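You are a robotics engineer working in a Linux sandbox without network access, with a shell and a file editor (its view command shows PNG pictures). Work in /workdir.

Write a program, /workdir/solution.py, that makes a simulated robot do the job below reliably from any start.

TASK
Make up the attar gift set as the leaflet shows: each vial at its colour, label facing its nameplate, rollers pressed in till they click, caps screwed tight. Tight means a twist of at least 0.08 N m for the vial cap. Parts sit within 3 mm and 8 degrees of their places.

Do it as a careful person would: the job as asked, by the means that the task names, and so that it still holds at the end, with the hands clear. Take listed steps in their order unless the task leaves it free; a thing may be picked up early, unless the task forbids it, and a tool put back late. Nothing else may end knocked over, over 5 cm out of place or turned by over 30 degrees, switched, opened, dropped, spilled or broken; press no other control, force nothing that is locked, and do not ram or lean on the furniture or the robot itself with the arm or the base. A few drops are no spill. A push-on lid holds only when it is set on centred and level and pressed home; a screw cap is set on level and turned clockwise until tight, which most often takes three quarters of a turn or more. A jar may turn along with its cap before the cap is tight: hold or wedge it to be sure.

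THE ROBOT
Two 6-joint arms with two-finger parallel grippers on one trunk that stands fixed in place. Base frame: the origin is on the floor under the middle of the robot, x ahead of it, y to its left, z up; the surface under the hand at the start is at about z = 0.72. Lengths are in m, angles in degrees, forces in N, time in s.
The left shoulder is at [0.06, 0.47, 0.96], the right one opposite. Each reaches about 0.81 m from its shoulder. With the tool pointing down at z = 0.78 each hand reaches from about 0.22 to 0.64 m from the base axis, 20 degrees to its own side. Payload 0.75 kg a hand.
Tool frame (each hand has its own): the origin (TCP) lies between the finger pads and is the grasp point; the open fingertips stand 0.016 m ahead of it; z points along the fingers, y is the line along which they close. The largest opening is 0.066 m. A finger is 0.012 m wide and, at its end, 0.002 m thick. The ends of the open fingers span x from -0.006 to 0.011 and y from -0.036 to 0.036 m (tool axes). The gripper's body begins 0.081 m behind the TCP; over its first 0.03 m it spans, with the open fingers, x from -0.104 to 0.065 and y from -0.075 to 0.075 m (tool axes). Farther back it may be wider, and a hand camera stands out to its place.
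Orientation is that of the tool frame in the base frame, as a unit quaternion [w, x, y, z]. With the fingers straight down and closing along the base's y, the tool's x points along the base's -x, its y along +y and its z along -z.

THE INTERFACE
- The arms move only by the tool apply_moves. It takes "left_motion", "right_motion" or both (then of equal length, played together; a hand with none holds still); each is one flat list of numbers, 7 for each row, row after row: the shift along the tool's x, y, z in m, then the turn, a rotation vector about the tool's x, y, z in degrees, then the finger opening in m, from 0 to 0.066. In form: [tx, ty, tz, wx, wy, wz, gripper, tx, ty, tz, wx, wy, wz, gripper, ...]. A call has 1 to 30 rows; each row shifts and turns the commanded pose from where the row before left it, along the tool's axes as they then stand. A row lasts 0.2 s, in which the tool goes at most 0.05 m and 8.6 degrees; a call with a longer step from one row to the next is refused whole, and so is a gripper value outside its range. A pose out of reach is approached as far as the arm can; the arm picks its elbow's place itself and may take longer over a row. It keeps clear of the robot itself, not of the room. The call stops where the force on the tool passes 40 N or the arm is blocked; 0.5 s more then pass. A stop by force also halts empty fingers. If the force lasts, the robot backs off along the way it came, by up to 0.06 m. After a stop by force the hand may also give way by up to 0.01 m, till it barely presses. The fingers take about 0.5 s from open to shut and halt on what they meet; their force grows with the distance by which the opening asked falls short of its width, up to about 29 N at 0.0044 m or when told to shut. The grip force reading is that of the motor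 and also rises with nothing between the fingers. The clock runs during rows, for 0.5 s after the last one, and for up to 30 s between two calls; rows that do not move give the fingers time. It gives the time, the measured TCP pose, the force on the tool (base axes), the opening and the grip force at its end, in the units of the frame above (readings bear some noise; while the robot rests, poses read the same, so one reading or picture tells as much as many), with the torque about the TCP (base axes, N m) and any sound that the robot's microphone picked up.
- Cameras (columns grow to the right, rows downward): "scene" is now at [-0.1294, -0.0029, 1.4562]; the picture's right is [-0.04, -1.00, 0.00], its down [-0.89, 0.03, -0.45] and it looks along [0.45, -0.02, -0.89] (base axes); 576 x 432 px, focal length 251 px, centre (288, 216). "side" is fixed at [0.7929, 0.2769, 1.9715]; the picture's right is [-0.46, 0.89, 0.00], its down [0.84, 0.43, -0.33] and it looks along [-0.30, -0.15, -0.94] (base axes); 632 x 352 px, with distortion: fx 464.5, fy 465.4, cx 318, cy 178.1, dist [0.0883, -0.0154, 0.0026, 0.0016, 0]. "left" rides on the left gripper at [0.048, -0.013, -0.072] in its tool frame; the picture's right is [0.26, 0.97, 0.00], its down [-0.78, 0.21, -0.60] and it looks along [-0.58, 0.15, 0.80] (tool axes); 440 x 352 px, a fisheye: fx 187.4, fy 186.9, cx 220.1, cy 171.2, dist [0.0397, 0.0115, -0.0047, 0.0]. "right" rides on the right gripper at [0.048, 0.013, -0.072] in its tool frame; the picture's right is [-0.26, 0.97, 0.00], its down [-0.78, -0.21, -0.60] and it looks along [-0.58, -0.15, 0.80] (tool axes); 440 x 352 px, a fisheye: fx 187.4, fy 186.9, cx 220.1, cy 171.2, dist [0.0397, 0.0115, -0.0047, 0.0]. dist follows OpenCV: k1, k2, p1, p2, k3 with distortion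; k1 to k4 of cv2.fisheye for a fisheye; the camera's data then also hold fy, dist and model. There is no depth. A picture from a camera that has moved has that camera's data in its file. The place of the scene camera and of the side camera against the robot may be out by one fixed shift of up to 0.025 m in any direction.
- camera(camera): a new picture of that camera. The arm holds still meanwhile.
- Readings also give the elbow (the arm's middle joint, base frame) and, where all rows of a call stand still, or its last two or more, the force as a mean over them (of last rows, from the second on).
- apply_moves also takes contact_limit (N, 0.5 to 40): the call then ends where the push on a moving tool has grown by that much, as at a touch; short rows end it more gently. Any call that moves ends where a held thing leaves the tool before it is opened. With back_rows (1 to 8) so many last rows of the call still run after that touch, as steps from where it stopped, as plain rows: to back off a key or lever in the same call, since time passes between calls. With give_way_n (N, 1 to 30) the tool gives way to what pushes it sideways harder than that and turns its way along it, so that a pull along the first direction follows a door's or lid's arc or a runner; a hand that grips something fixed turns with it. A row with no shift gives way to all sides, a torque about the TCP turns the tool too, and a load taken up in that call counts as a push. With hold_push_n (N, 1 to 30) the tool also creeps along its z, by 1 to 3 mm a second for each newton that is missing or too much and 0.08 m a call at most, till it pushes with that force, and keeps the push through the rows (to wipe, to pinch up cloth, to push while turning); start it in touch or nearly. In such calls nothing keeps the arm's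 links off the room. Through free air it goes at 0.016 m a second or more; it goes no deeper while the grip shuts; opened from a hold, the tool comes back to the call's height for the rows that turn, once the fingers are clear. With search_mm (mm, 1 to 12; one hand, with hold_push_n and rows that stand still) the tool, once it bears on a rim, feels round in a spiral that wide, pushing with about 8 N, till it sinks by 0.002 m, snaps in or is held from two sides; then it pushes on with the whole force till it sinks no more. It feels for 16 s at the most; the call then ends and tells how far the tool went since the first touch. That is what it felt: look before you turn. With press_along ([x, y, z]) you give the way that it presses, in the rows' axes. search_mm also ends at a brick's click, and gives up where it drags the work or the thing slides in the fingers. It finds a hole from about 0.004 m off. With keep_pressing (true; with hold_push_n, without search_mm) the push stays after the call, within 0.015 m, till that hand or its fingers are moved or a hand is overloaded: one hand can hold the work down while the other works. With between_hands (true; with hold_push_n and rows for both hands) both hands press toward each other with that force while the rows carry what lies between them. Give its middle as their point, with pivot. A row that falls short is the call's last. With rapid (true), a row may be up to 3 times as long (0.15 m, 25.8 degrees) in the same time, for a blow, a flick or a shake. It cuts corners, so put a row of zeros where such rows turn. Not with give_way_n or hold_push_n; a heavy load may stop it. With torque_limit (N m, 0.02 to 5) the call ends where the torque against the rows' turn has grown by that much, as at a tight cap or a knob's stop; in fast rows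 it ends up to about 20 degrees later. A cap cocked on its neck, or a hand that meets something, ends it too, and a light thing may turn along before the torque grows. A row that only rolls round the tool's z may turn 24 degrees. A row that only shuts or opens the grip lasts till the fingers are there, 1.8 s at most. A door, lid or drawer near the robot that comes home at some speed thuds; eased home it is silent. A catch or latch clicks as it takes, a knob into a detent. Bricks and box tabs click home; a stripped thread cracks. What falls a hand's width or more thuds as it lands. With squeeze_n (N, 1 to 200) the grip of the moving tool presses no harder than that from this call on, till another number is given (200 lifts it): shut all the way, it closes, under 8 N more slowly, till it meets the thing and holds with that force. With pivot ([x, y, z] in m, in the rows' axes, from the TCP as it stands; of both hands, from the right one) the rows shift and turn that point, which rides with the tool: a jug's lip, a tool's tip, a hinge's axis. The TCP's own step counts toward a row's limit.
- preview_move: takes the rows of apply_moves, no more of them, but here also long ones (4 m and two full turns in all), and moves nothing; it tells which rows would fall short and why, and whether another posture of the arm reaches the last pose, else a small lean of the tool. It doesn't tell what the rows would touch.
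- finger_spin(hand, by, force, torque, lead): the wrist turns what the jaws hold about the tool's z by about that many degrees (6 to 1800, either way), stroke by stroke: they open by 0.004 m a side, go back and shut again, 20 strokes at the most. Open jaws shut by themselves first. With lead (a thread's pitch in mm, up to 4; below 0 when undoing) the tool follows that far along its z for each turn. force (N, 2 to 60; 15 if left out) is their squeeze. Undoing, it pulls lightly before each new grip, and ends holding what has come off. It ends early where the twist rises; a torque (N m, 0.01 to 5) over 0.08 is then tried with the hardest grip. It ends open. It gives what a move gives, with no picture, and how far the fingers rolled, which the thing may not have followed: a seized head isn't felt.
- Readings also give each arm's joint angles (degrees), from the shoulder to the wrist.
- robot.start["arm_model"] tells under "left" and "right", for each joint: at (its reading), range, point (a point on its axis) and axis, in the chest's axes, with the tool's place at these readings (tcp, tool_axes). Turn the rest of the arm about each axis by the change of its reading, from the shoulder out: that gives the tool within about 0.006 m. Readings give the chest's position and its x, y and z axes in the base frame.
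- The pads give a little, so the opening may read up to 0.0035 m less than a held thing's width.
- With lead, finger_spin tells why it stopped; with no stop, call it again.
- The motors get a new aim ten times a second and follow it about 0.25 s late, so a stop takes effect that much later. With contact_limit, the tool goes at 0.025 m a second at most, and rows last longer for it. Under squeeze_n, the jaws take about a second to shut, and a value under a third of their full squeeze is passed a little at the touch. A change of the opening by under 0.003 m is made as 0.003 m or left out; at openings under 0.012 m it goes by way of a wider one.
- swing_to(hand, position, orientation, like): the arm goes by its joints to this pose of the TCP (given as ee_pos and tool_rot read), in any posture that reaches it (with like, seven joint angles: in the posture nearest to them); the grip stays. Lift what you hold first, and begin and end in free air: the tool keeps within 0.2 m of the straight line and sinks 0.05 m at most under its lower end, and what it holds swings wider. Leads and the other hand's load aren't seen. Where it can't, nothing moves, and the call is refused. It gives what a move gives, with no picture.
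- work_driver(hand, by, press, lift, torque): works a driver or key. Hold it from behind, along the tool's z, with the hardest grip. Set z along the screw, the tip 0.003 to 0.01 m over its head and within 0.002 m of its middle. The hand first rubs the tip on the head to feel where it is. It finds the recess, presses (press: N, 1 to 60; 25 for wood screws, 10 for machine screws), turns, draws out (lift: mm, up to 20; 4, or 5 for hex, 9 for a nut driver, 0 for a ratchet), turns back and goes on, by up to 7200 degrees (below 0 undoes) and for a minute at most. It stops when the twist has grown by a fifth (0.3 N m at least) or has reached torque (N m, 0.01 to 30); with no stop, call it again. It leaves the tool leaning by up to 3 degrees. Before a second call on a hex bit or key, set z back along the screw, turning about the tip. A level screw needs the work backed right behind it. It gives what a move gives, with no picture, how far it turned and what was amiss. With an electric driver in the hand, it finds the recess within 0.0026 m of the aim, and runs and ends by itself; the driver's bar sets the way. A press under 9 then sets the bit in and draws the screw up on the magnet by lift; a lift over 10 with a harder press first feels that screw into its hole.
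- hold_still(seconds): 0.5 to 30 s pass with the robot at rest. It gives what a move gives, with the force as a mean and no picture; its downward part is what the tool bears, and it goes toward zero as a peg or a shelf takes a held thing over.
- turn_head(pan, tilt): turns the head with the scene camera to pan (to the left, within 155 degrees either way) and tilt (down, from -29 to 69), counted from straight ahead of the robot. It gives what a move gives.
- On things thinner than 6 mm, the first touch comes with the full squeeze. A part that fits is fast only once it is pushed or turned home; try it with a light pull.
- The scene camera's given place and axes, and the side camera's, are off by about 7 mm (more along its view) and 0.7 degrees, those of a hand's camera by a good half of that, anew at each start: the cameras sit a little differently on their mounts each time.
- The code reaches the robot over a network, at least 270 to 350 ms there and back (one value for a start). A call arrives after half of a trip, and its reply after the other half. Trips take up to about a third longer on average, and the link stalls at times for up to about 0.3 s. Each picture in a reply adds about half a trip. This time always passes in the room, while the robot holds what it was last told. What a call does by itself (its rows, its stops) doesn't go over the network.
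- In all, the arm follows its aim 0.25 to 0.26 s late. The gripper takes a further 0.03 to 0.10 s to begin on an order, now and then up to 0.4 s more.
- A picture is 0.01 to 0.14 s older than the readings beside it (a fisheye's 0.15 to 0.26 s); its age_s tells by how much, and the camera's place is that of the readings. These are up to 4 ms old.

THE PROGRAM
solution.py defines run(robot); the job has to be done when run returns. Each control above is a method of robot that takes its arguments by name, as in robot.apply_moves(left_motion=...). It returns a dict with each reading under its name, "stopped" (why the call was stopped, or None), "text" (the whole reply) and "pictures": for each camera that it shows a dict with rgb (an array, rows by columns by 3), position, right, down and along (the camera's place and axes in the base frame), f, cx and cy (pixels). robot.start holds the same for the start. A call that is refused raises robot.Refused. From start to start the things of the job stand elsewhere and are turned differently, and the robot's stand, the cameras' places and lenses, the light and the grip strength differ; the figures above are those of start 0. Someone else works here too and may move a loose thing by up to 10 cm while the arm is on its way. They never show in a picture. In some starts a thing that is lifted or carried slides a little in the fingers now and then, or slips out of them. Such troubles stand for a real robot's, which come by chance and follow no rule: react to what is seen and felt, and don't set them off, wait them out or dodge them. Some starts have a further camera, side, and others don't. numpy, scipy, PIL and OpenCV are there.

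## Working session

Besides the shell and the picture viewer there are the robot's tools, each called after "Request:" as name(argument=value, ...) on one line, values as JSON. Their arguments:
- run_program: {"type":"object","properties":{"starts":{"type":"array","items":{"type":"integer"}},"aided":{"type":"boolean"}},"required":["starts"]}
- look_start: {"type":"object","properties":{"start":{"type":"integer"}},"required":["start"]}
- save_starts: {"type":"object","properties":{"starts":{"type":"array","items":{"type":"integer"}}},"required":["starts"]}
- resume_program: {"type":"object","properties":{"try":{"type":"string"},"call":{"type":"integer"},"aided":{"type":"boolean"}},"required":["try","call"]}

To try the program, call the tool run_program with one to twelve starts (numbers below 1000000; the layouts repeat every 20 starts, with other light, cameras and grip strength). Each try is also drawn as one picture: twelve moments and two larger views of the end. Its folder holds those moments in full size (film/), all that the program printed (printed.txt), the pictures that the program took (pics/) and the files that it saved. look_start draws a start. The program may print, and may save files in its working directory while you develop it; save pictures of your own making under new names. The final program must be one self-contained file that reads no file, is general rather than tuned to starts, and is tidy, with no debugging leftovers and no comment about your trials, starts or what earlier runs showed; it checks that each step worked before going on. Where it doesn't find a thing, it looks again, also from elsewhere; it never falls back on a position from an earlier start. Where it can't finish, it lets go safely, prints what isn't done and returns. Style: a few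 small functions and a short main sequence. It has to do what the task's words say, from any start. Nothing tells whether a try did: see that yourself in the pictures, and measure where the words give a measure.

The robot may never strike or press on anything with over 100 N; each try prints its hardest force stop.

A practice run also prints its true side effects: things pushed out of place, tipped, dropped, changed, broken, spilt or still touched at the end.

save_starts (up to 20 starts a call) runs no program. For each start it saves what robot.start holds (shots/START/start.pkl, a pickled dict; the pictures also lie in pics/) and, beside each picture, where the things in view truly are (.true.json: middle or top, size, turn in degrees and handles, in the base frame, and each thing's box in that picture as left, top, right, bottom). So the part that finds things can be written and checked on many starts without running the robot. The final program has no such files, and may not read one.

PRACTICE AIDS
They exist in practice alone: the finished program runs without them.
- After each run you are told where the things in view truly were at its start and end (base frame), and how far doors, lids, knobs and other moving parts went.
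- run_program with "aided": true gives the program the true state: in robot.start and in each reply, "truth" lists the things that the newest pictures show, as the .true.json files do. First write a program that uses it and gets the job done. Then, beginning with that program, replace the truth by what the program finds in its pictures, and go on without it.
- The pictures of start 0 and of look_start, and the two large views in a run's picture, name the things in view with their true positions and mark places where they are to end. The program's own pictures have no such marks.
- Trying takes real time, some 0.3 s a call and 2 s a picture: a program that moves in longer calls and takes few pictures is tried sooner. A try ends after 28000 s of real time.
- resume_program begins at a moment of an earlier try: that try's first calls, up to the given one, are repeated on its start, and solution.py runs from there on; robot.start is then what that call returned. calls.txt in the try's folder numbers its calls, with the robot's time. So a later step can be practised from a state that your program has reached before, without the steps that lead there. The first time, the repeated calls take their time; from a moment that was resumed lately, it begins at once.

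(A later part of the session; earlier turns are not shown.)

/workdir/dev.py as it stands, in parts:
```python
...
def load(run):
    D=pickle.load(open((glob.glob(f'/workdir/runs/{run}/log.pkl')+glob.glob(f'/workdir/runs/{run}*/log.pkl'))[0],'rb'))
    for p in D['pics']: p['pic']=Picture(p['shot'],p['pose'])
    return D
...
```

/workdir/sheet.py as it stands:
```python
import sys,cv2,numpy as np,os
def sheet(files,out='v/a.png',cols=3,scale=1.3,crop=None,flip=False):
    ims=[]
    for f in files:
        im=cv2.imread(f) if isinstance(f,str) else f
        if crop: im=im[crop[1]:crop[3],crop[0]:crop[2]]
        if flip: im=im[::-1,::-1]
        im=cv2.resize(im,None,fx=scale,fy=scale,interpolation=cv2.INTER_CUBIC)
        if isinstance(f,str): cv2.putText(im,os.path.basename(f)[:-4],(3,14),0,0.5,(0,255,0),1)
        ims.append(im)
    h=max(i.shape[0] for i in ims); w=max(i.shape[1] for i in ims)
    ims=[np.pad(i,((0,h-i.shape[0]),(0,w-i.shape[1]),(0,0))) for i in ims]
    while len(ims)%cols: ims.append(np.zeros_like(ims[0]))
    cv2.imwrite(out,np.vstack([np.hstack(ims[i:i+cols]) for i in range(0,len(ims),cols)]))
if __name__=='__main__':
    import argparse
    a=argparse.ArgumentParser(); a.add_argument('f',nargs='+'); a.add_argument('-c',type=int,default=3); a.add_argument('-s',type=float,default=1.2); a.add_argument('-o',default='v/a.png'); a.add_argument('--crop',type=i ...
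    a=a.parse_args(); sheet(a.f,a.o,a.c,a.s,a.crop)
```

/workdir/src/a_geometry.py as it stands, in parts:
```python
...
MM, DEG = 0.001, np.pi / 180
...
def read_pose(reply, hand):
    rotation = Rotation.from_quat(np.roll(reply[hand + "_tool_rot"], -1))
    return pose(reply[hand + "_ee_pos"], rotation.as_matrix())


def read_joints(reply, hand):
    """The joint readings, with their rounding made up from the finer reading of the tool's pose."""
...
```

```bash
cd /workdir && export OMP_NUM_THREADS=1 && cp -r src src_035 && cat > t58.py <<'E'
from dev import *
import os
for d in sorted(glob.glob('runs/0[123][0-9]_*')):
    if not os.path.exists(d+'/log.pkl') or d<'runs/016': continue
    try: L=pickle.load(open(d+'/log.pkl','rb'))['log']
    except Exception as e: continue
    for c in L:
        if c[0]=='call' and 'out of reach' in c[4]['text']:
            h=[k for k in c[3] if k.endswith('_motion')][0][:-7]
            print(d[5:],c[1],[l for l in c[4]['text'].split('\n') if 'out of reach' in l][0][:330]);print('    ',c[4][h+'_ee_pos'],read_joints(c[4],h)/DEG,read_pose(c[4],h)[:3,2])
E
python t58.py
```

```text
023_start1 7 left hand out of reach, approached as far as the arm can: row 17 (row 17: joint 4 at its end (1 is at the shoulder); short by 0.001 m and 4.0 degrees)
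     [0.3092, -0.0321, 0.8671] [-63.93  27.24 109.25 175.3   11.49   1.5 ] [ 0.37 -0.73 -0.57]
023_start1 25 left hand out of reach, approached as far as the arm can: row 17 (row 17: joint 4 at its end (1 is at the shoulder); short by 0.002 m and 4.0 degrees)
     [0.3077, -0.0328, 0.8831] [ -63.54   24.98  108.36 -174.91    7.28   -0.11] [ 0.35 -0.73 -0.59]
023_start1 44 left hand out of reach, approached as far as the arm can: row 4 (row 4: joint 4 at its end (1 is at the shoulder); short by 0.01 m and 1.0 degrees)
     [0.3115, -0.0325, 0.8706] [ -62.99   27.02  109.08 -174.11   11.58   -4.61] [ 0.36 -0.74 -0.57]
023_start1 47 left hand out of reach, approached as far as the arm can: row 2 (row 2: joint 4 at its end (1 is at the shoulder); short by 0.006 m and 2.0 degrees)
     [0.3095, -0.0335, 0.8707] [-63.99  27.03 109.24 175.3   11.98   5.1 ] [ 0.38 -0.73 -0.57]
023_start1 52 left hand out of reach, approached as far as the arm can: row 2 (row 2: joint 4 at its end (1 is at the shoulder); short by 0.007 m and 2.0 degrees)
     [0.3081, -0.0321, 0.8661] [-63.94  27.18 108.92 176.2   10.19   4.3 ] [ 0.37 -0.72 -0.59]
023_start1 57 left hand out of reach, approached as far as the arm can: row 2 (row 2: joint 4 at its end (1 is at the shoulder); short by 0.004 m and 2.0 degrees)
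     [0.305, -0.0316, 0.8615] [-64.18  27.45 108.73 176.3    8.99   4.09] [ 0.35 -0.71 -0.6 ]
023_start1 66 left hand out of reach, approached as far as the arm can: row 17 (row 17: joint 4 at its end (1 is at the shoulder); short by 0.003 m and 4.0 degrees)
     [0.2986, -0.037, 0.869] [-65.05  26.93 109.22 176.19  11.    -0.12] [ 0.36 -0.74 -0.58]
023_start1 69 left hand out of reach, approached as far as the arm can: row 2 (row 2: joint 4 at its end (1 is at the shoulder); short by 0.004 m and 2.0 degrees)
     [0.3015, -0.0317, 0.8677] [-64.51  26.48 109.35 176.29   9.29   3.89] [ 0.35 -0.72 -0.6 ]
023_start1 72 left hand out of reach, approached as far as the arm can: row 2 (row 2: joint 4 at its end (1 is at the shoulder); short by 0.006 m and 3.0 degrees)
     [0.2995, -0.0282, 0.8646] [-64.6   26.28 109.86 174.99   8.68   4.89] [ 0.35 -0.71 -0.61]
023_start1 73 left hand out of reach, approached as far as the arm can: row 2 (row 2: joint 4 at its end (1 is at the shoulder); short by 0.004 m and 2.0 degrees)
     [0.2994, -0.0262, 0.8592] [-64.6   26.7  109.89 173.1    8.26   6.4 ] [ 0.35 -0.7  -0.62]
023_start1 75 left hand out of reach, approached as far as the arm can: row 1 (row 1: joint 4 at its end (1 is at the shoulder); short by 0.006 m and 3.0 degrees)
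     [0.2958, -0.0244, 0.8546] [-64.69  26.77 109.84 175.61   6.69   4.61] [ 0.34 -0.69 -0.64]
023_start1 77 left hand out of reach, approached as far as the arm can: row 1 (row 1: joint 4 at its end (1 is at the shoulder); short by 0.008 m and 3.0 degrees)
     [0.2894, -0.022, 0.849] [-65.12  26.78 109.97 176.29   4.88   3.19] [ 0.32 -0.67 -0.67]
023_start1 84 left hand out of reach, approached as far as the arm can: row 1 (row 1: joint 4 at its end (1 is at the shoulder); short by 0.009 m and 3.0 degrees)
     [0.2807, -0.0197, 0.8344] [-65.91  27.99 110.31 174.2    4.46   3.8 ] [ 0.3  -0.66 -0.69]
023_start1 85 left hand out of reach, approached as far as the arm can: row 4 (row 4: joint 4 at its end (1 is at the shoulder); short by 0.005 m and 2.0 degrees)
     [0.2765, -0.0185, 0.8232] [-66.27  29.17 110.1  173.4    3.87   4.  ] [ 0.29 -0.64 -0.71]
023_start1 86 left hand out of reach, approached as far as the arm can: row 3 (row 3: the arm can't take that pose from this posture; short by 0.011 m and 3.0 degrees)
     [0.2731, -0.0074, 0.82] [-66.35  28.13 111.36 145.2    1.87  31.6 ] [ 0.29 -0.61 -0.74]
023_start1 87 left hand out of reach, approached as far as the arm can: row 1 (row 1: the arm can't take that pose from this posture; short by 0.014 m and 4.0 degrees)
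     [0.2731, -0.0067, 0.819] [-66.27  28.17 111.32 141.9    1.5   35.2 ] [ 0.28 -0.6  -0.75]
023_start1 88 left hand out of reach, approached as far as the arm can: row 1 (row 1: the arm can't take that pose from this posture; short by 0.022 m and 7.0 degrees)
     [0.2718, -0.0061, 0.8188] [-66.26  28.07 111.35 141.19   0.99  35.89] [ 0.28 -0.6  -0.75]
023_start1 91 left hand out of reach, approached as far as the arm can: row 18 (row 18: the arm is stretched; short by 0.019 m and 3.0 degrees)
     [0.4018, -0.0487, 1.0091] [-68.32  57.1   16.04  39.18  92.39 169.9 ] [ 0.65  0.06 -0.75]
023_start1 93 left hand out of reach, approached as far as the arm can: row 4 (row 4: the arm is stretched; short by 0.003 m and 0.0 degrees)
     [-0.4127, 0.2922, 1.2049] [-160.21   30.64   17.27    2.2   109.11   -6.3 ] [-0.35 -0.17 -0.92]
023_start1 94 left hand out of reach, approached as far as the arm can: row 1 (row 1: the arm is stretched; short by 0.007 m and 3.0 degrees)
     [-0.4129, 0.2911, 1.2046] [-160.13   31.18   16.31    2.3   109.53   -7.  ] [-0.35 -0.17 -0.92]
023_start1 95 left hand out of reach, approached as far as the arm can: row 1 (row 1: the arm is stretched; short by 0.027 m and 2.0 degrees)
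     [-0.4155, 0.2897, 1.1996] [-160.25   31.14   17.57    2.72  108.7    -7.32] [-0.35 -0.17 -0.92]
023_start1 96 left hand out of reach, approached as far as the arm can: row 23 (row 23: the arm would meet the robot's body; short by 0.029 m and 2.0 degrees)
     [-0.1853, 0.0974, 1.1376] [-121.07   16.74   52.7    -5.3   104.43   17.  ] [-0.13 -0.04 -0.99]
023_start1 97 left hand out of reach, approached as far as the arm can: row 1 (row 1: the arm would meet the robot's body; short by 0.031 m and 2.0 degrees)
     [-0.1853, 0.0974, 1.1376] [-121.07   16.74   52.7    -5.3   104.43   17.  ] [-0.13 -0.04 -0.99]
023_start1 98 left hand out of reach, approached as far as the arm can: row 1 (row 1: the arm would meet the robot's body; short by 0.007 m and 2.0 degrees)
     [-0.1851, 0.0973, 1.1376] [-121.05   16.74   52.7    -5.28  104.42   16.99] [-0.13 -0.05 -0.99]
023_start1 99 left hand out of reach, approached as far as the arm can: row 16 (row 16: joint 5 at its end (1 is at the shoulder); short by 0.03 m and 2.0 degrees)
     [-0.0097, 0.3193, 1.2148] [-100.54  -26.04   85.25  -14.54  125.44   60.9 ] [-0.19  0.13 -0.97]
023_start1 100 left hand out of reach, approached as far as the arm can: row 1 (row 1: joint 5 at its end (1 is at the shoulder); short by 0.032 m and 1.0 degrees)
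     [-0.0085, 0.3211, 1.215] [-100.11  -26.41   85.5   -14.72  125.6    61.59] [-0.19  0.13 -0.97]
023_start1 101 left hand out of reach, approached as far as the arm can: row 12 (row 12: joint 5 at its end (1 is at the shoulder); short by 0.017 m and 7.0 degrees)
     [-0.0122, 0.2996, 1.2246] [-100.89  -22.34   80.16  -13.79  125.56   68.3 ] [-0.18  0.11 -0.98]
023_start1 103 left hand out of reach, approached as far as the arm can: row 23 (row 23: the arm is stretched; short by 0.019 m and 6.0 degrees)
     [0.2163, -0.1649, 1.4179] [-80.54  39.01  15.7   62.2   16.39 101.2 ] [ 0.39 -0.81  0.45]
023_start1 104 left hand out of reach, approached as far as the arm can: row 1 (row 1: the arm is stretched; short by 0.019 m and 6.0 degrees)
     [0.2171, -0.1641, 1.4189] [-80.39  39.04  15.57  62.2   16.11 101.5 ] [ 0.38 -0.81  0.45]
023_start1 105 left hand out of reach, approached as far as the arm can: row 10 (row 10: joint 6 at its end (1 is at the shoulder); short by 0.012 m and 7.0 degrees)
     [0.1016, -0.1605, 1.4243] [-84.04  25.92  36.23 -61.1    7.92 175.5 ] [-0.03 -0.91  0.4 ]
023_start1 106 left hand out of reach, approached as far as the arm can: row 3 (row 3: the arm is stretched; short by 0.007 m and 4.0 degrees)
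     [0.0742, -0.1634, 1.4324] [-84.11  33.6   18.22 -42.31  22.23 140.69] [-0.16 -0.92  0.35]
023_start1 107 left hand out of reach, approached as far as the arm can: row 8 (row 8: joint 6 at its end (1 is at the shoulder); short by 0.014 m and 8.0 degrees)
     [0.0573, -0.201, 1.3385] [ -88.64   27.7    47.52 -127.3     6.71  175.79] [-0.07 -0.94  0.32]
023_start1 108 left hand out of reach, approached as far as the arm can: row 16 (row 16: the arm is stretched; short by 0.004 m and 4.0 degrees)
     [0.0967, -0.0947, 1.3983] [-76.09  26.28  15.51 -34.51  62.24 -46.91] [-0.28 -0.95 -0.14]
023_start1 109 left hand out of reach, approached as far as the arm can: row 19 (row 19: joint 6 at its end (1 is at the shoulder); short by 0.006 m and 8.0 degrees)
     [0.0714, -0.007, 1.3674] [ -75.17   -2.51   61.93  -42.39   55.63 -175.1 ] [-0.34 -0.91 -0.24]
023_start1 110 left hand out of reach, approached as far as the arm can: row 1 (row 1: joint 6 at its end (1 is at the shoulder); short by 0.009 m and 6.0 degrees)
     [0.0712, -0.007, 1.3674] [ -75.01   -2.51   62.11  -43.1    55.62 -175.19] [-0.34 -0.91 -0.23]
023_start1 111 left hand out of reach, approached as far as the arm can: row 1 (row 1: joint 6 at its end (1 is at the shoulder); short by 0.006 m and 6.0 degrees)
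     [0.0708, -0.0063, 1.366] [ -75.03   -2.78   62.7   -43.21   55.44 -175.2 ] [-0.34 -0.91 -0.23]
023_start1 112 left hand out of reach, approached as far as the arm can: row 1 (row 1: joint 6 at its end (1 is at the shoulder); short by 0.02 m and 6.0 degrees)
     [0.0734, -0.0065, 1.3683] [ -74.51   -2.83   62.91  -44.41   54.92 -175.51] [-0.34 -0.91 -0.22]
023_start1 113 left hand out of reach, approached as far as the arm can: row 2 (row 2: joint 6 at its end (1 is at the shoulder); short by 0.01 m and 3.0 degrees)
     [0.0481, -0.0067, 1.3631] [ -76.14   -3.62   66.92  -51.78   53.31 -175.3 ] [-0.43 -0.89 -0.17]
023_start1 114 left hand out of reach, approached as far as the arm can: row 1 (row 1: joint 6 at its end (1 is at the shoulder); short by 0.008 m and 3.0 degrees)
     [0.0476, -0.0068, 1.3616] [ -76.17   -3.67   67.24  -51.99   53.25 -175.01] [-0.43 -0.88 -0.18]
023_start1 115 left hand out of reach, approached as far as the arm can: row 29 (row 29: joint 4, 6 at its end (1 is at the shoulder); short by 0.019 m and 2.0 degrees)
     [0.3501, 0.3594, 1.6045] [ -17.92   -4.14   65.83 -174.69   59.55 -175.6 ] [ 0.01 -0.09  1.  ]
023_start1 116 left hand out of reach, approached as far as the arm can: row 1 (row 1: joint 4, 6 at its end (1 is at the shoulder); short by 0.018 m and 3.0 degrees)
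     [0.3519, 0.3606, 1.6053] [ -17.9    -3.61   65.11 -175.2    59.62 -175.5 ] [ 0.01 -0.08  1.  ]
023_start1 117 left hand out of reach, approached as far as the arm can: row 1 (row 1: joint 4, 6 at its end (1 is at the shoulder); short by 0.013 m and 1.0 degrees)
     [0.3524, 0.361, 1.6058] [ -17.84   -3.53   64.91 -175.29   59.43 -175.21] [ 0.01 -0.08  1.  ]
023_start1 118 left hand out of reach, approached as far as the arm can: row 1 (row 1: joint 4, 6 at its end (1 is at the shoulder); short by 0.01 m and 2.0 degrees)
     [0.3531, 0.3627, 1.6066] [ -17.52   -3.41   64.61 -175.3    59.31 -175.21] [ 0.01 -0.08  1.  ]
023_start1 119 left hand out of reach, approached as far as the arm can: row 6 (row 6: joint 6 at its end (1 is at the shoulder); short by 0.004 m and 2.0 degrees)
     [0.359, 0.3485, 1.5902] [ -18.28   -4.97   69.61 -172.81   59.84 -175.1 ] [ 0.05 -0.13  0.99]
023_start1 120 left hand out of reach, approached as far as the arm can: row 1 (row 1: joint 4, 6 at its end (1 is at the shoulder); short by 0.008 m and 1.0 degrees)
     [0.3678, 0.3521, 1.5846] [ -18.3    -4.96   70.81 -174.9    59.65 -175.3 ] [ 0.08 -0.11  0.99]
023_start1 121 left hand out of reach, approached as far as the arm can: row 1 (row 1: joint 4, 6 at its end (1 is at the shoulder); short by 0.024 m and 5.0 degrees)
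     [0.3693, 0.3527, 1.5839] [ -18.29   -4.97   70.93 -175.21   59.46 -175.21] [ 0.09 -0.1   0.99]
023_start1 122 left hand out of reach, approached as far as the arm can: row 1 (row 1: joint 4, 6 at its end (1 is at the shoulder); short by 0.006 m and 4.0 degrees)
     [0.3683, 0.3515, 1.5846] [ -18.58   -4.96   70.81 -175.3    59.44 -175.2 ] [ 0.08 -0.1   0.99]
023_start1 123 left hand out of reach, approached as far as the arm can: row 1 (row 1: joint 4, 6 at its end (1 is at the shoulder); short by 0.013 m and 6.0 degrees)
     [0.3683, 0.3514, 1.5846] [ -18.57   -4.96   70.8  -175.22   59.44 -175.21] [ 0.08 -0.1   0.99]
023_start1 124 left hand out of reach, approached as far as the arm can: row 1 (row 1: joint 4, 6 at its end (1 is at the shoulder); short by 0.016 m and 7.0 degrees)
     [0.3682, 0.3511, 1.5845] [ -18.6    -4.96   70.82 -175.2    59.44 -175.6 ] [ 0.09 -0.11  0.99]
023_start1 125 left hand out of reach, approached as far as the arm can: row 1 (row 1: joint 4, 6 at its end (1 is at the shoulder); short by 0.006 m and 7.0 degrees)
     [0.3681, 0.351, 1.5845] [ -18.62   -4.96   70.82 -175.2    59.44 -175.61] [ 0.09 -0.11  0.99]
023_start1 126 left hand out of reach, approached as far as the arm can: row 1 (row 1: joint 4, 6 at its end (1 is at the shoulder); short by 0.011 m and 7.0 degrees)
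     [0.3676, 0.3491, 1.5844] [ -18.94   -4.95   70.82 -175.18   59.45 -175.41] [ 0.08 -0.11  0.99]
023_start1 127 left hand out of reach, approached as far as the arm can: row 1 (row 1: joint 4, 6 at its end (1 is at the shoulder); short by 0.008 m and 8.0 degrees)
     [0.3677, 0.348, 1.5843] [ -19.13   -4.96   70.83 -175.18   59.26 -175.4 ] [ 0.08 -0.11  0.99]
023_start1 128 left hand out of reach, approached as far as the arm can: row 1 (row 1: joint 4, 6 at its end (1 is at the shoulder); short by 0.005 m and 8.0 degrees)
     [0.3672, 0.3465, 1.5845] [ -19.41   -4.95   70.81 -175.19   59.23 -175.4 ] [ 0.09 -0.11  0.99]
023_start1 129 left hand out of reach, approached as far as the arm can: row 9 (row 9: joint 4 at its end (1 is at the shoulder); short by 0.008 m and 8.0 degrees)
     [0.417, 0.3274, 1.5255] [ -19.68   -4.95   81.21 -175.3    59.13 -113.6 ] [ 0.25 -0.17  0.95]
023_start1 130 left hand out of reach, approached as far as the arm can: row 5 (row 5: joint 4 at its end (1 is at the shoulder); short by 0.004 m and 4.0 degrees)
     [0.4505, 0.3229, 1.5148] [ -18.95   -4.93   80.56 -175.22   48.02  -80.5 ] [ 0.42 -0.21  0.88]
023_start1 131 left hand out of reach, approached as far as the arm can: row 12 (row 12: the arm is stretched; short by 0.01 m and 6.0 degrees)
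     [0.5389, 0.3148, 1.5722] [ -15.3    32.29   14.09 -164.01   25.11   -8.91] [ 0.33 -0.21  0.92]
023_start1 132 left hand out of reach, approached as far as the arm can: row 4 (row 4: joint 3, 4 at its end (1 is at the shoulder); short by 0.004 m and 4.0 degrees)
     [0.5498, 0.2952, 1.5702] [ -19.29   27.67   19.38 -176.3    14.31   29.4 ] [ 0.51 -0.19  0.84]
023_start1 133 left hand out of reach, approached as far as the arm can: row 1 (row 1: joint 3 at its end (1 is at the shoulder); short by 0.016 m and 6.0 degrees)
     [0.55, 0.2944, 1.5695] [ -19.37   27.06   20.57 -176.4    14.6    30.4 ] [ 0.51 -0.2   0.84]
< truncated lines 117-379 >
...joint 5 at its end (1 is at the shoulder); short by 0.002 m and 4.0 degrees)
     [-0.1331, 0.2089, 1.0702] [-108.7    17.68  151.66 -142.48  125.34   75.7 ] [-0.64 -0.34  0.69]
023_start1 304 left hand out of reach, approached as far as the arm can: row 21 (row 21: joint 5 at its end (1 is at the shoulder); short by 0.027 m and 8.0 degrees)
     [-0.1325, 0.2139, 1.074] [-108.65   16.66  152.27 -141.86  125.45   81.19] [-0.64 -0.33  0.69]
023_start1 305 left hand out of reach, approached as far as the arm can: row 5 (row 5: joint 4 at its end (1 is at the shoulder); short by 0.023 m and 7.0 degrees)
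     [-0.0455, 0.1424, 1.049] [-105.46   20.28  153.98 -175.02  123.7    62.09] [-0.28 -0.72  0.63]
023_start1 306 left hand out of reach, approached as far as the arm can: row 1 (row 1: joint 4 at its end (1 is at the shoulder); short by 0.018 m and 6.0 degrees)
     [-0.0369, 0.1376, 1.0439] [-103.99   20.75  154.04 -175.31  122.94   62.8 ] [-0.26 -0.74  0.62]
023_start1 307 left hand out of reach, approached as far as the arm can: row 3 (row 3: joint 5 at its end (1 is at the shoulder); short by 0.022 m and 8.0 degrees)
     [-0.0471, 0.1701, 1.0602] [-103.3    16.47  158.72 -167.5   125.33   53.2 ] [-0.34 -0.68  0.64]
023_start1 308 left hand out of reach, approached as far as the arm can: row 3 (row 3: joint 4 at its end (1 is at the shoulder); short by 0.014 m and 7.0 degrees)
     [-0.0532, 0.1492, 1.0515] [-107.1    18.29  155.44 -175.3   122.03   65.9 ] [-0.3  -0.73  0.62]
023_start1 309 left hand out of reach, approached as far as the arm can: row 1 (row 1: joint 4, 5 at its end (1 is at the shoulder); short by 0.01 m and 3.0 degrees)
     [-0.0501, 0.157, 1.0601] [-107.02   17.01  156.41 -175.29  123.6    70.39] [-0.29 -0.71  0.65]
023_start1 310 left hand out of reach, approached as far as the arm can: row 5 (row 5: the arm would meet the robot's body; short by 0.024 m and 5.0 degrees)
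     [-0.1084, 0.1947, 0.9523] [-113.9    33.86  161.78 -165.1   124.33   67.1 ] [-0.57 -0.76  0.33]
023_start1 311 left hand out of reach, approached as far as the arm can: row 3 (row 3: joint 4 at its end (1 is at the shoulder); short by 0.008 m and 2.0 degrees)
     [-0.0807, 0.1553, 1.0153] [-111.63   24.25  156.11 -174.99  122.53   66.09] [-0.38 -0.76  0.53]
023_start1 312 left hand out of reach, approached as far as the arm can: row 1 (row 1: joint 4, 5 at its end (1 is at the shoulder); short by 0.004 m and 6.0 degrees)
     [-0.0781, 0.1549, 1.0173] [-111.29   24.26  156.   -175.1   123.12   66.09] [-0.37 -0.75  0.54]
023_start1 313 left hand out of reach, approached as far as the arm can: row 3 (row 3: joint 4 at its end (1 is at the shoulder); short by 0.021 m and 5.0 degrees)
     [-0.1346, 0.1612, 1.0375] [-119.59   12.88  155.04 -175.01  105.33   83.7 ] [-0.51 -0.73  0.46]
023_start1 314 left hand out of reach, approached as far as the arm can: row 7 (row 7: the arm would meet the robot's body; short by 0.019 m and 5.0 degrees)
     [-0.009, 0.0991, 0.9747] [ -85.56   28.13  149.12 -148.51  110.65   36.89] [-0.43 -0.82  0.39]
023_start1 315 left hand out of reach, approached as far as the arm can: row 7 (row 7: joint 5 at its end (1 is at the shoulder); short by 0.025 m and 8.0 degrees)
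     [0.0153, 0.2255, 1.0159] [-59.54  26.81 149.93 -86.06 125.38  22.89] [-0.75 -0.33  0.57]
023_start1 316 left hand out of reach, approached as far as the arm can: row 3 (row 3: the arm would meet the robot's body; short by 0.018 m and 5.0 degrees)
     [-0.0017, 0.1622, 0.985] [ -67.82   27.04  149.2  -108.4   113.83   20.8 ] [-0.7  -0.57  0.42]
023_start1 317 left hand out of reach, approached as far as the arm can: row 1 (row 1: the arm would meet the robot's body; short by 0.024 m and 6.0 degrees)
     [-0.0021, 0.1622, 0.9848] [ -67.9    27.06  149.19 -108.41  113.82   20.8 ] [-0.7  -0.57  0.42]
023_start1 318 left hand out of reach, approached as far as the arm can: row 4 (row 4: joint 5 at its end (1 is at the shoulder); short by 0.012 m and 2.0 degrees)
     [-0.0468, 0.2437, 1.0535] [ -75.89   15.41  158.53 -102.99  125.3    29.2 ] [-0.74 -0.31  0.59]
023_start1 319 left hand out of reach, approached as far as the arm can: row 4 (row 4: the arm would meet the robot's body; short by 0.012 m and 2.0 degrees)
     [-0.0654, 0.1763, 0.9806] [ -81.35   26.37  151.59 -114.54  112.23   28.9 ] [-0.78 -0.49  0.39]
023_start1 320 left hand out of reach, approached as far as the arm can: row 1 (row 1: the arm would meet the robot's body; short by 0.004 m and 1.0 degrees)
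     [-0.0637, 0.1779, 0.9813] [ -81.05   27.05  151.54 -113.86  113.43   28.6 ] [-0.77 -0.49  0.4 ]
023_start1 322 left hand out of reach, approached as far as the arm can: row 5 (row 5: the arm would meet the robot's body; short by 0.015 m and 5.0 degrees)
     [0.137, 0.0988, 0.9293] [ -63.99   29.59  151.38 -151.39  101.82  -66.91] [-0.04 -0.98  0.19]
023_start1 323 left hand out of reach, approached as far as the arm can: row 1 (row 1: the arm would meet the robot's body; short by 0.017 m and 7.0 degrees)
     [0.1393, 0.0979, 0.9272] [ -64.02   29.57  151.32 -152.09  101.12  -67.51] [-0.03 -0.98  0.18]
023_start1 324 left hand out of reach, approached as far as the arm can: row 2 (row 2: the arm would meet the robot's body; short by 0.018 m and 8.0 degrees)
     [0.1268, 0.1038, 0.9337] [ -64.2    31.75  151.32 -148.69  107.04  -60.8 ] [-0.09 -0.96  0.25]
023_start1 325 left hand out of reach, approached as far as the arm can: row 1 (row 1: the arm would meet the robot's body; short by 0.022 m and 7.0 degrees)
     [0.1267, 0.1041, 0.932] [ -64.23   32.02  151.36 -148.77  107.05  -60.79] [-0.08 -0.97  0.24]
023_start1 326 left hand out of reach, approached as far as the arm can: row 1 (row 1: the arm would meet the robot's body; short by 0.003 m and 1.0 degrees)
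     [0.127, 0.1038, 0.931] [ -64.23   32.03  151.35 -148.87  106.76  -61.01] [-0.08 -0.97  0.24]
023_start1 330 left hand out of reach, approached as far as the arm can: row 1 (row 1: the arm would meet the robot's body; short by 0.008 m and 5.0 degrees)
     [0.127, 0.1038, 0.931] [ -64.23   32.03  151.35 -148.87  106.76  -61.01] [-0.08 -0.97  0.24]
023_start1 331 left hand out of reach, approached as far as the arm can: row 11 (row 11: joint 4 at its end (1 is at the shoulder); short by 0.008 m and 8.0 degrees)
     [0.2196, 0.1161, 0.9228] [ -63.29   32.02  151.2  -175.1   104.67 -144.51] [ 0.37 -0.91  0.2 ]
023_start1 332 left hand out of reach, approached as far as the arm can: row 1 (row 1: joint 4 at its end (1 is at the shoulder); short by 0.005 m and 4.0 degrees)
     [0.2248, 0.1173, 0.9178] [ -62.74   32.05  151.18 -175.57  103.25 -148.41] [ 0.38 -0.91  0.17]
023_start1 333 left hand out of reach, approached as far as the arm can: row 2 (row 2: joint 4 at its end (1 is at the shoulder); short by 0.008 m and 3.0 degrees)
     [0.2259, 0.1203, 0.9272] [ -62.33   32.06  151.28 -175.38  106.12 -146.6 ] [ 0.38 -0.9   0.22]
023_start1 338 left hand out of reach, approached as far as the arm can: row 20 (row 20: joint 5 at its end (1 is at the shoulder); short by 0.006 m and 3.0 degrees)
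     [0.4428, 0.3663, 0.9314] [  5.46  50.07  75.03 -58.89 125.23  31.29] [-0.64 -0.76 -0.01]
023_start1 343 left hand out of reach, approached as far as the arm can: row 8 (row 8: joint 6 at its end (1 is at the shoulder); short by 0.007 m and 2.0 degrees)
     [0.5549, 0.4408, 0.8686] [ -13.27   21.99  123.47  128.28   32.9  -175.01] [ 0.83  0.24 -0.5 ]
023_start1 345 left hand out of reach, approached as far as the arm can: row 15 (row 15: joint 5 at its end (1 is at the shoulder); short by 0.033 m and 6.0 degrees)
     [0.4286, 0.3536, 1.2664] [-37.21  20.53  84.4  126.71 125.55 -96.51] [0.05 0.78 0.62]
023_start1 346 left hand out of reach, approached as far as the arm can: row 12 (row 12: joint 5 at its end (1 is at the shoulder); short by 0.012 m and 2.0 degrees)
     [0.3853, 0.2973, 1.3201] [-41.85  17.62  85.17 147.03 125.51 -94.1 ] [-0.01  0.61  0.8 ]
023_start1 348 left hand out of reach, approached as far as the arm can: row 4 (row 4: joint 5 at its end (1 is at the shoulder); short by 0.018 m and 3.0 degrees)
     [0.3403, 0.238, 1.348] [-48.28  19.31  78.99 160.29 125.56 -74.41] [-0.1   0.53  0.84]
023_start1 349 left hand out of reach, approached as far as the arm can: row 8 (row 8: the arm is stretched; short by 0.014 m and 2.0 degrees)
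     [0.5314, 0.1107, 1.3384] [-48.46  56.24  14.58 142.41  70.07 -66.2 ] [0.48 0.32 0.82]
023_start1 350 left hand out of reach, approached as far as the arm can: row 30 (row 30: joint 5 at its end (1 is at the shoulder); short by 0.01 m and 3.0 degrees)
     [0.1851, 0.1214, 1.3287] [-86.7   20.76  73.69 139.81 125.6  -32.21] [0.49 0.56 0.67]
023_start1 351 left hand out of reach, approached as far as the arm can: row 1 (row 1: joint 5 at its end (1 is at the shoulder); short by 0.009 m and 2.0 degrees)
     [0.1851, 0.1215, 1.3287] [-86.69  20.77  73.67 139.81 125.66 -32.2 ] [0.49 0.56 0.66]
023_start1 352 left hand out of reach, approached as far as the arm can: row 7 (row 7: the arm is stretched; short by 0.006 m and 1.0 degrees)
     [0.3239, 0.1061, 1.2935] [-69.27  54.45  14.69 139.71 114.05 -45.3 ] [0.33 0.8  0.51]
023_start1 353 left hand out of reach, approached as far as the arm can: row 3 (row 3: joint 5 at its end (1 is at the shoulder); short by 0.007 m and 2.0 degrees)
     [0.3232, 0.1126, 1.2554] [-68.72  46.46  37.39 134.41 125.84 -66.09] [0.31 0.81 0.5 ]
023_start1 354 left hand out of reach, approached as far as the arm can: row 2 (row 2: the arm is stretched; short by 0.016 m and 2.0 degrees)
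     [0.3558, 0.1166, 1.2536] [-65.9   56.94  15.47 134.51 118.   -65.3 ] [0.32 0.84 0.45]
023_start1 355 left hand out of reach, approached as far as the arm can: row 4 (row 4: joint 5 at its end (1 is at the shoulder); short by 0.012 m and 1.0 degrees)
     [0.4084, 0.1611, 1.2012] [-59.41  47.6   40.6  118.51 125.6  -89.01] [0.31 0.87 0.37]
023_start1 356 left hand out of reach, approached as far as the arm can: row 1 (row 1: joint 5 at its end (1 is at the shoulder); short by 0.007 m and 0.0 degrees)
     [0.405, 0.1604, 1.2056] [-59.76  47.63  39.38 118.83 125.68 -88.41] [0.31 0.88 0.36]
023_start1 357 left hand out of reach, approached as far as the arm can: row 3 (row 3: the arm is stretched; short by 0.025 m and 1.0 degrees)
     [0.3694, 0.1215, 1.2082] [-65.27  59.25  15.17 126.11 123.03 -75.8 ] [0.34 0.88 0.33]
023_start1 358 left hand out of reach, approached as far as the arm can: row 5 (row 5: joint 3 at its end (1 is at the shoulder); short by 0.008 m and 2.0 degrees)
     [0.3772, 0.1266, 1.191] [-64.29  58.36  19.09 122.42 125.72 -86.99] [0.33 0.9  0.3 ]
023_start1 359 left hand out of reach, approached as far as the arm can: row 1 (row 1: joint 5 at its end (1 is at the shoulder); short by 0.018 m and 1.0 degrees)
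     [0.3835, 0.1333, 1.1943] [-63.36  56.14  22.97 121.31 125.94 -90.  ] [0.33 0.89 0.3 ]
023_start1 360 left hand out of reach, approached as far as the arm can: row 1 (row 1: joint 5 at its end (1 is at the shoulder); short by 0.005 m and 1.0 degrees)
     [0.3864, 0.1358, 1.1943] [-62.95  55.6   24.   120.81 126.01 -90.8 ] [0.32 0.9  0.3 ]
023_start1 361 left hand out of reach, approached as far as the arm can: row 1 (row 1: the arm is stretched; short by 0.018 m and 1.0 degrees)
     [0.381, 0.139, 1.2099] [-63.12  58.09  15.49 124.22 124.13 -85.9 ] [0.31 0.91 0.29]
023_start1 362 left hand out of reach, approached as far as the arm can: row 1 (row 1: the arm is stretched; short by 0.022 m and 3.0 degrees)
     [0.3806, 0.1391, 1.2119] [-63.17  58.79  13.69 124.81 123.51 -84.8 ] [0.31 0.91 0.29]
023_start1 363 left hand out of reach, approached as far as the arm can: row 2 (row 2: joint 3 at its end (1 is at the shoulder); short by 0.016 m and 3.0 degrees)
     [0.3711, 0.1326, 1.2067] [-64.29  55.93  20.98 123.72 126.28 -90.79] [0.31 0.9  0.3 ]
023_start1 364 left hand out of reach, approached as far as the arm can: row 1 (row 1: the arm is stretched; short by 0.019 m and 3.0 degrees)
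     [0.3683, 0.1375, 1.2171] [-64.31  56.04  17.87 124.53 125.63 -89.3 ] [0.31 0.91 0.28]
023_start1 365 left hand out of reach, approached as far as the arm can: row 3 (row 3: joint 3 at its end (1 is at the shoulder); short by 0.008 m and 2.0 degrees)
     [0.3583, 0.1367, 1.2187] [-64.24  57.47  16.19 129.3  126.79 -86.3 ] [0.25 0.92 0.32]
023_start1 366 left hand out of reach, approached as far as the arm can: row 1 (row 1: joint 5 at its end (1 is at the shoulder); short by 0.028 m and 2.0 degrees)
     [0.3571, 0.1387, 1.2227] [-64.21  57.44  15.27 129.73 126.52 -85.7 ] [0.24 0.92 0.32]
023_start1 367 left hand out of reach, approached as far as the arm can: row 1 (row 1: joint 5 at its end (1 is at the shoulder); short by 0.01 m and 2.0 degrees)
     [0.3623, 0.1425, 1.2202] [-63.74  58.08  13.5  128.41 126.2  -86.79] [0.25 0.92 0.29]
023_start1 368 left hand out of reach, approached as far as the arm can: row 1 (row 1: joint 3, 5 at its end (1 is at the shoulder); short by 0.023 m and 3.0 degrees)
     [0.3625, 0.1434, 1.2098] [-63.73  63.43   3.77 129.64 124.5  -83.31] [0.25 0.93 0.27]
023_start1 369 left hand out of reach, approached as far as the arm can: row 2 (row 2: joint 3, 5 at its end (1 is at the shoulder); short by 0.012 m and 5.0 degrees)
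     [0.352, 0.1389, 1.2049] [-65.02  64.07   2.58 129.62 125.7  -86.31] [0.25 0.94 0.25]
023_start1 370 left hand out of reach, approached as far as the arm can: row 2 (row 2: joint 3 at its end (1 is at the shoulder); short by 0.01 m and 5.0 degrees)
     [0.3522, 0.1372, 1.2151] [-65.01  63.78   2.71 131.52 123.77 -82.1 ] [0.26 0.92 0.28]
023_start1 371 left hand out of reach, approached as far as the arm can: row 1 (row 1: joint 5 at its end (1 is at the shoulder); short by 0.027 m and 4.0 degrees)
     [0.3552, 0.1349, 1.2163] [-64.76  60.16  10.66 130.11 125.64 -84.81] [0.26 0.92 0.31]
023_start1 372 left hand out of reach, approached as far as the arm can: row 17 (row 17: the arm is stretched; short by 0.011 m and 2.0 degrees)
     [0.324, 0.013, 1.3438] [-65.92  58.37  13.9  164.11  86.77 -48.21] [0.15 0.33 0.93]
023_start1 373 left hand out of reach, approached as far as the arm can: row 1 (row 1: the arm is stretched; short by 0.027 m and 2.0 degrees)
     [0.3229, 0.0127, 1.3438] [-65.98  58.48  13.68 164.31  86.71 -47.71] [0.15 0.33 0.93]
023_start1 374 left hand out of reach, approached as far as the arm can: row 1 (row 1: the arm is stretched; short by 0.015 m and 1.0 degrees)
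     [0.3229, 0.0127, 1.3438] [-65.98  58.48  13.68 164.31  86.71 -47.71] [0.15 0.33 0.93]
035_start28 568 left hand out of reach, approached as far as the arm can: row 16 (row 16: the arm would meet the robot's body; short by 0.004 m and 1.0 degrees)
     [0.3363, -0.0748, 0.8262] [-76.84  50.01  73.65  69.78  50.76  72.6 ] [ 0.79 -0.2  -0.57]
```

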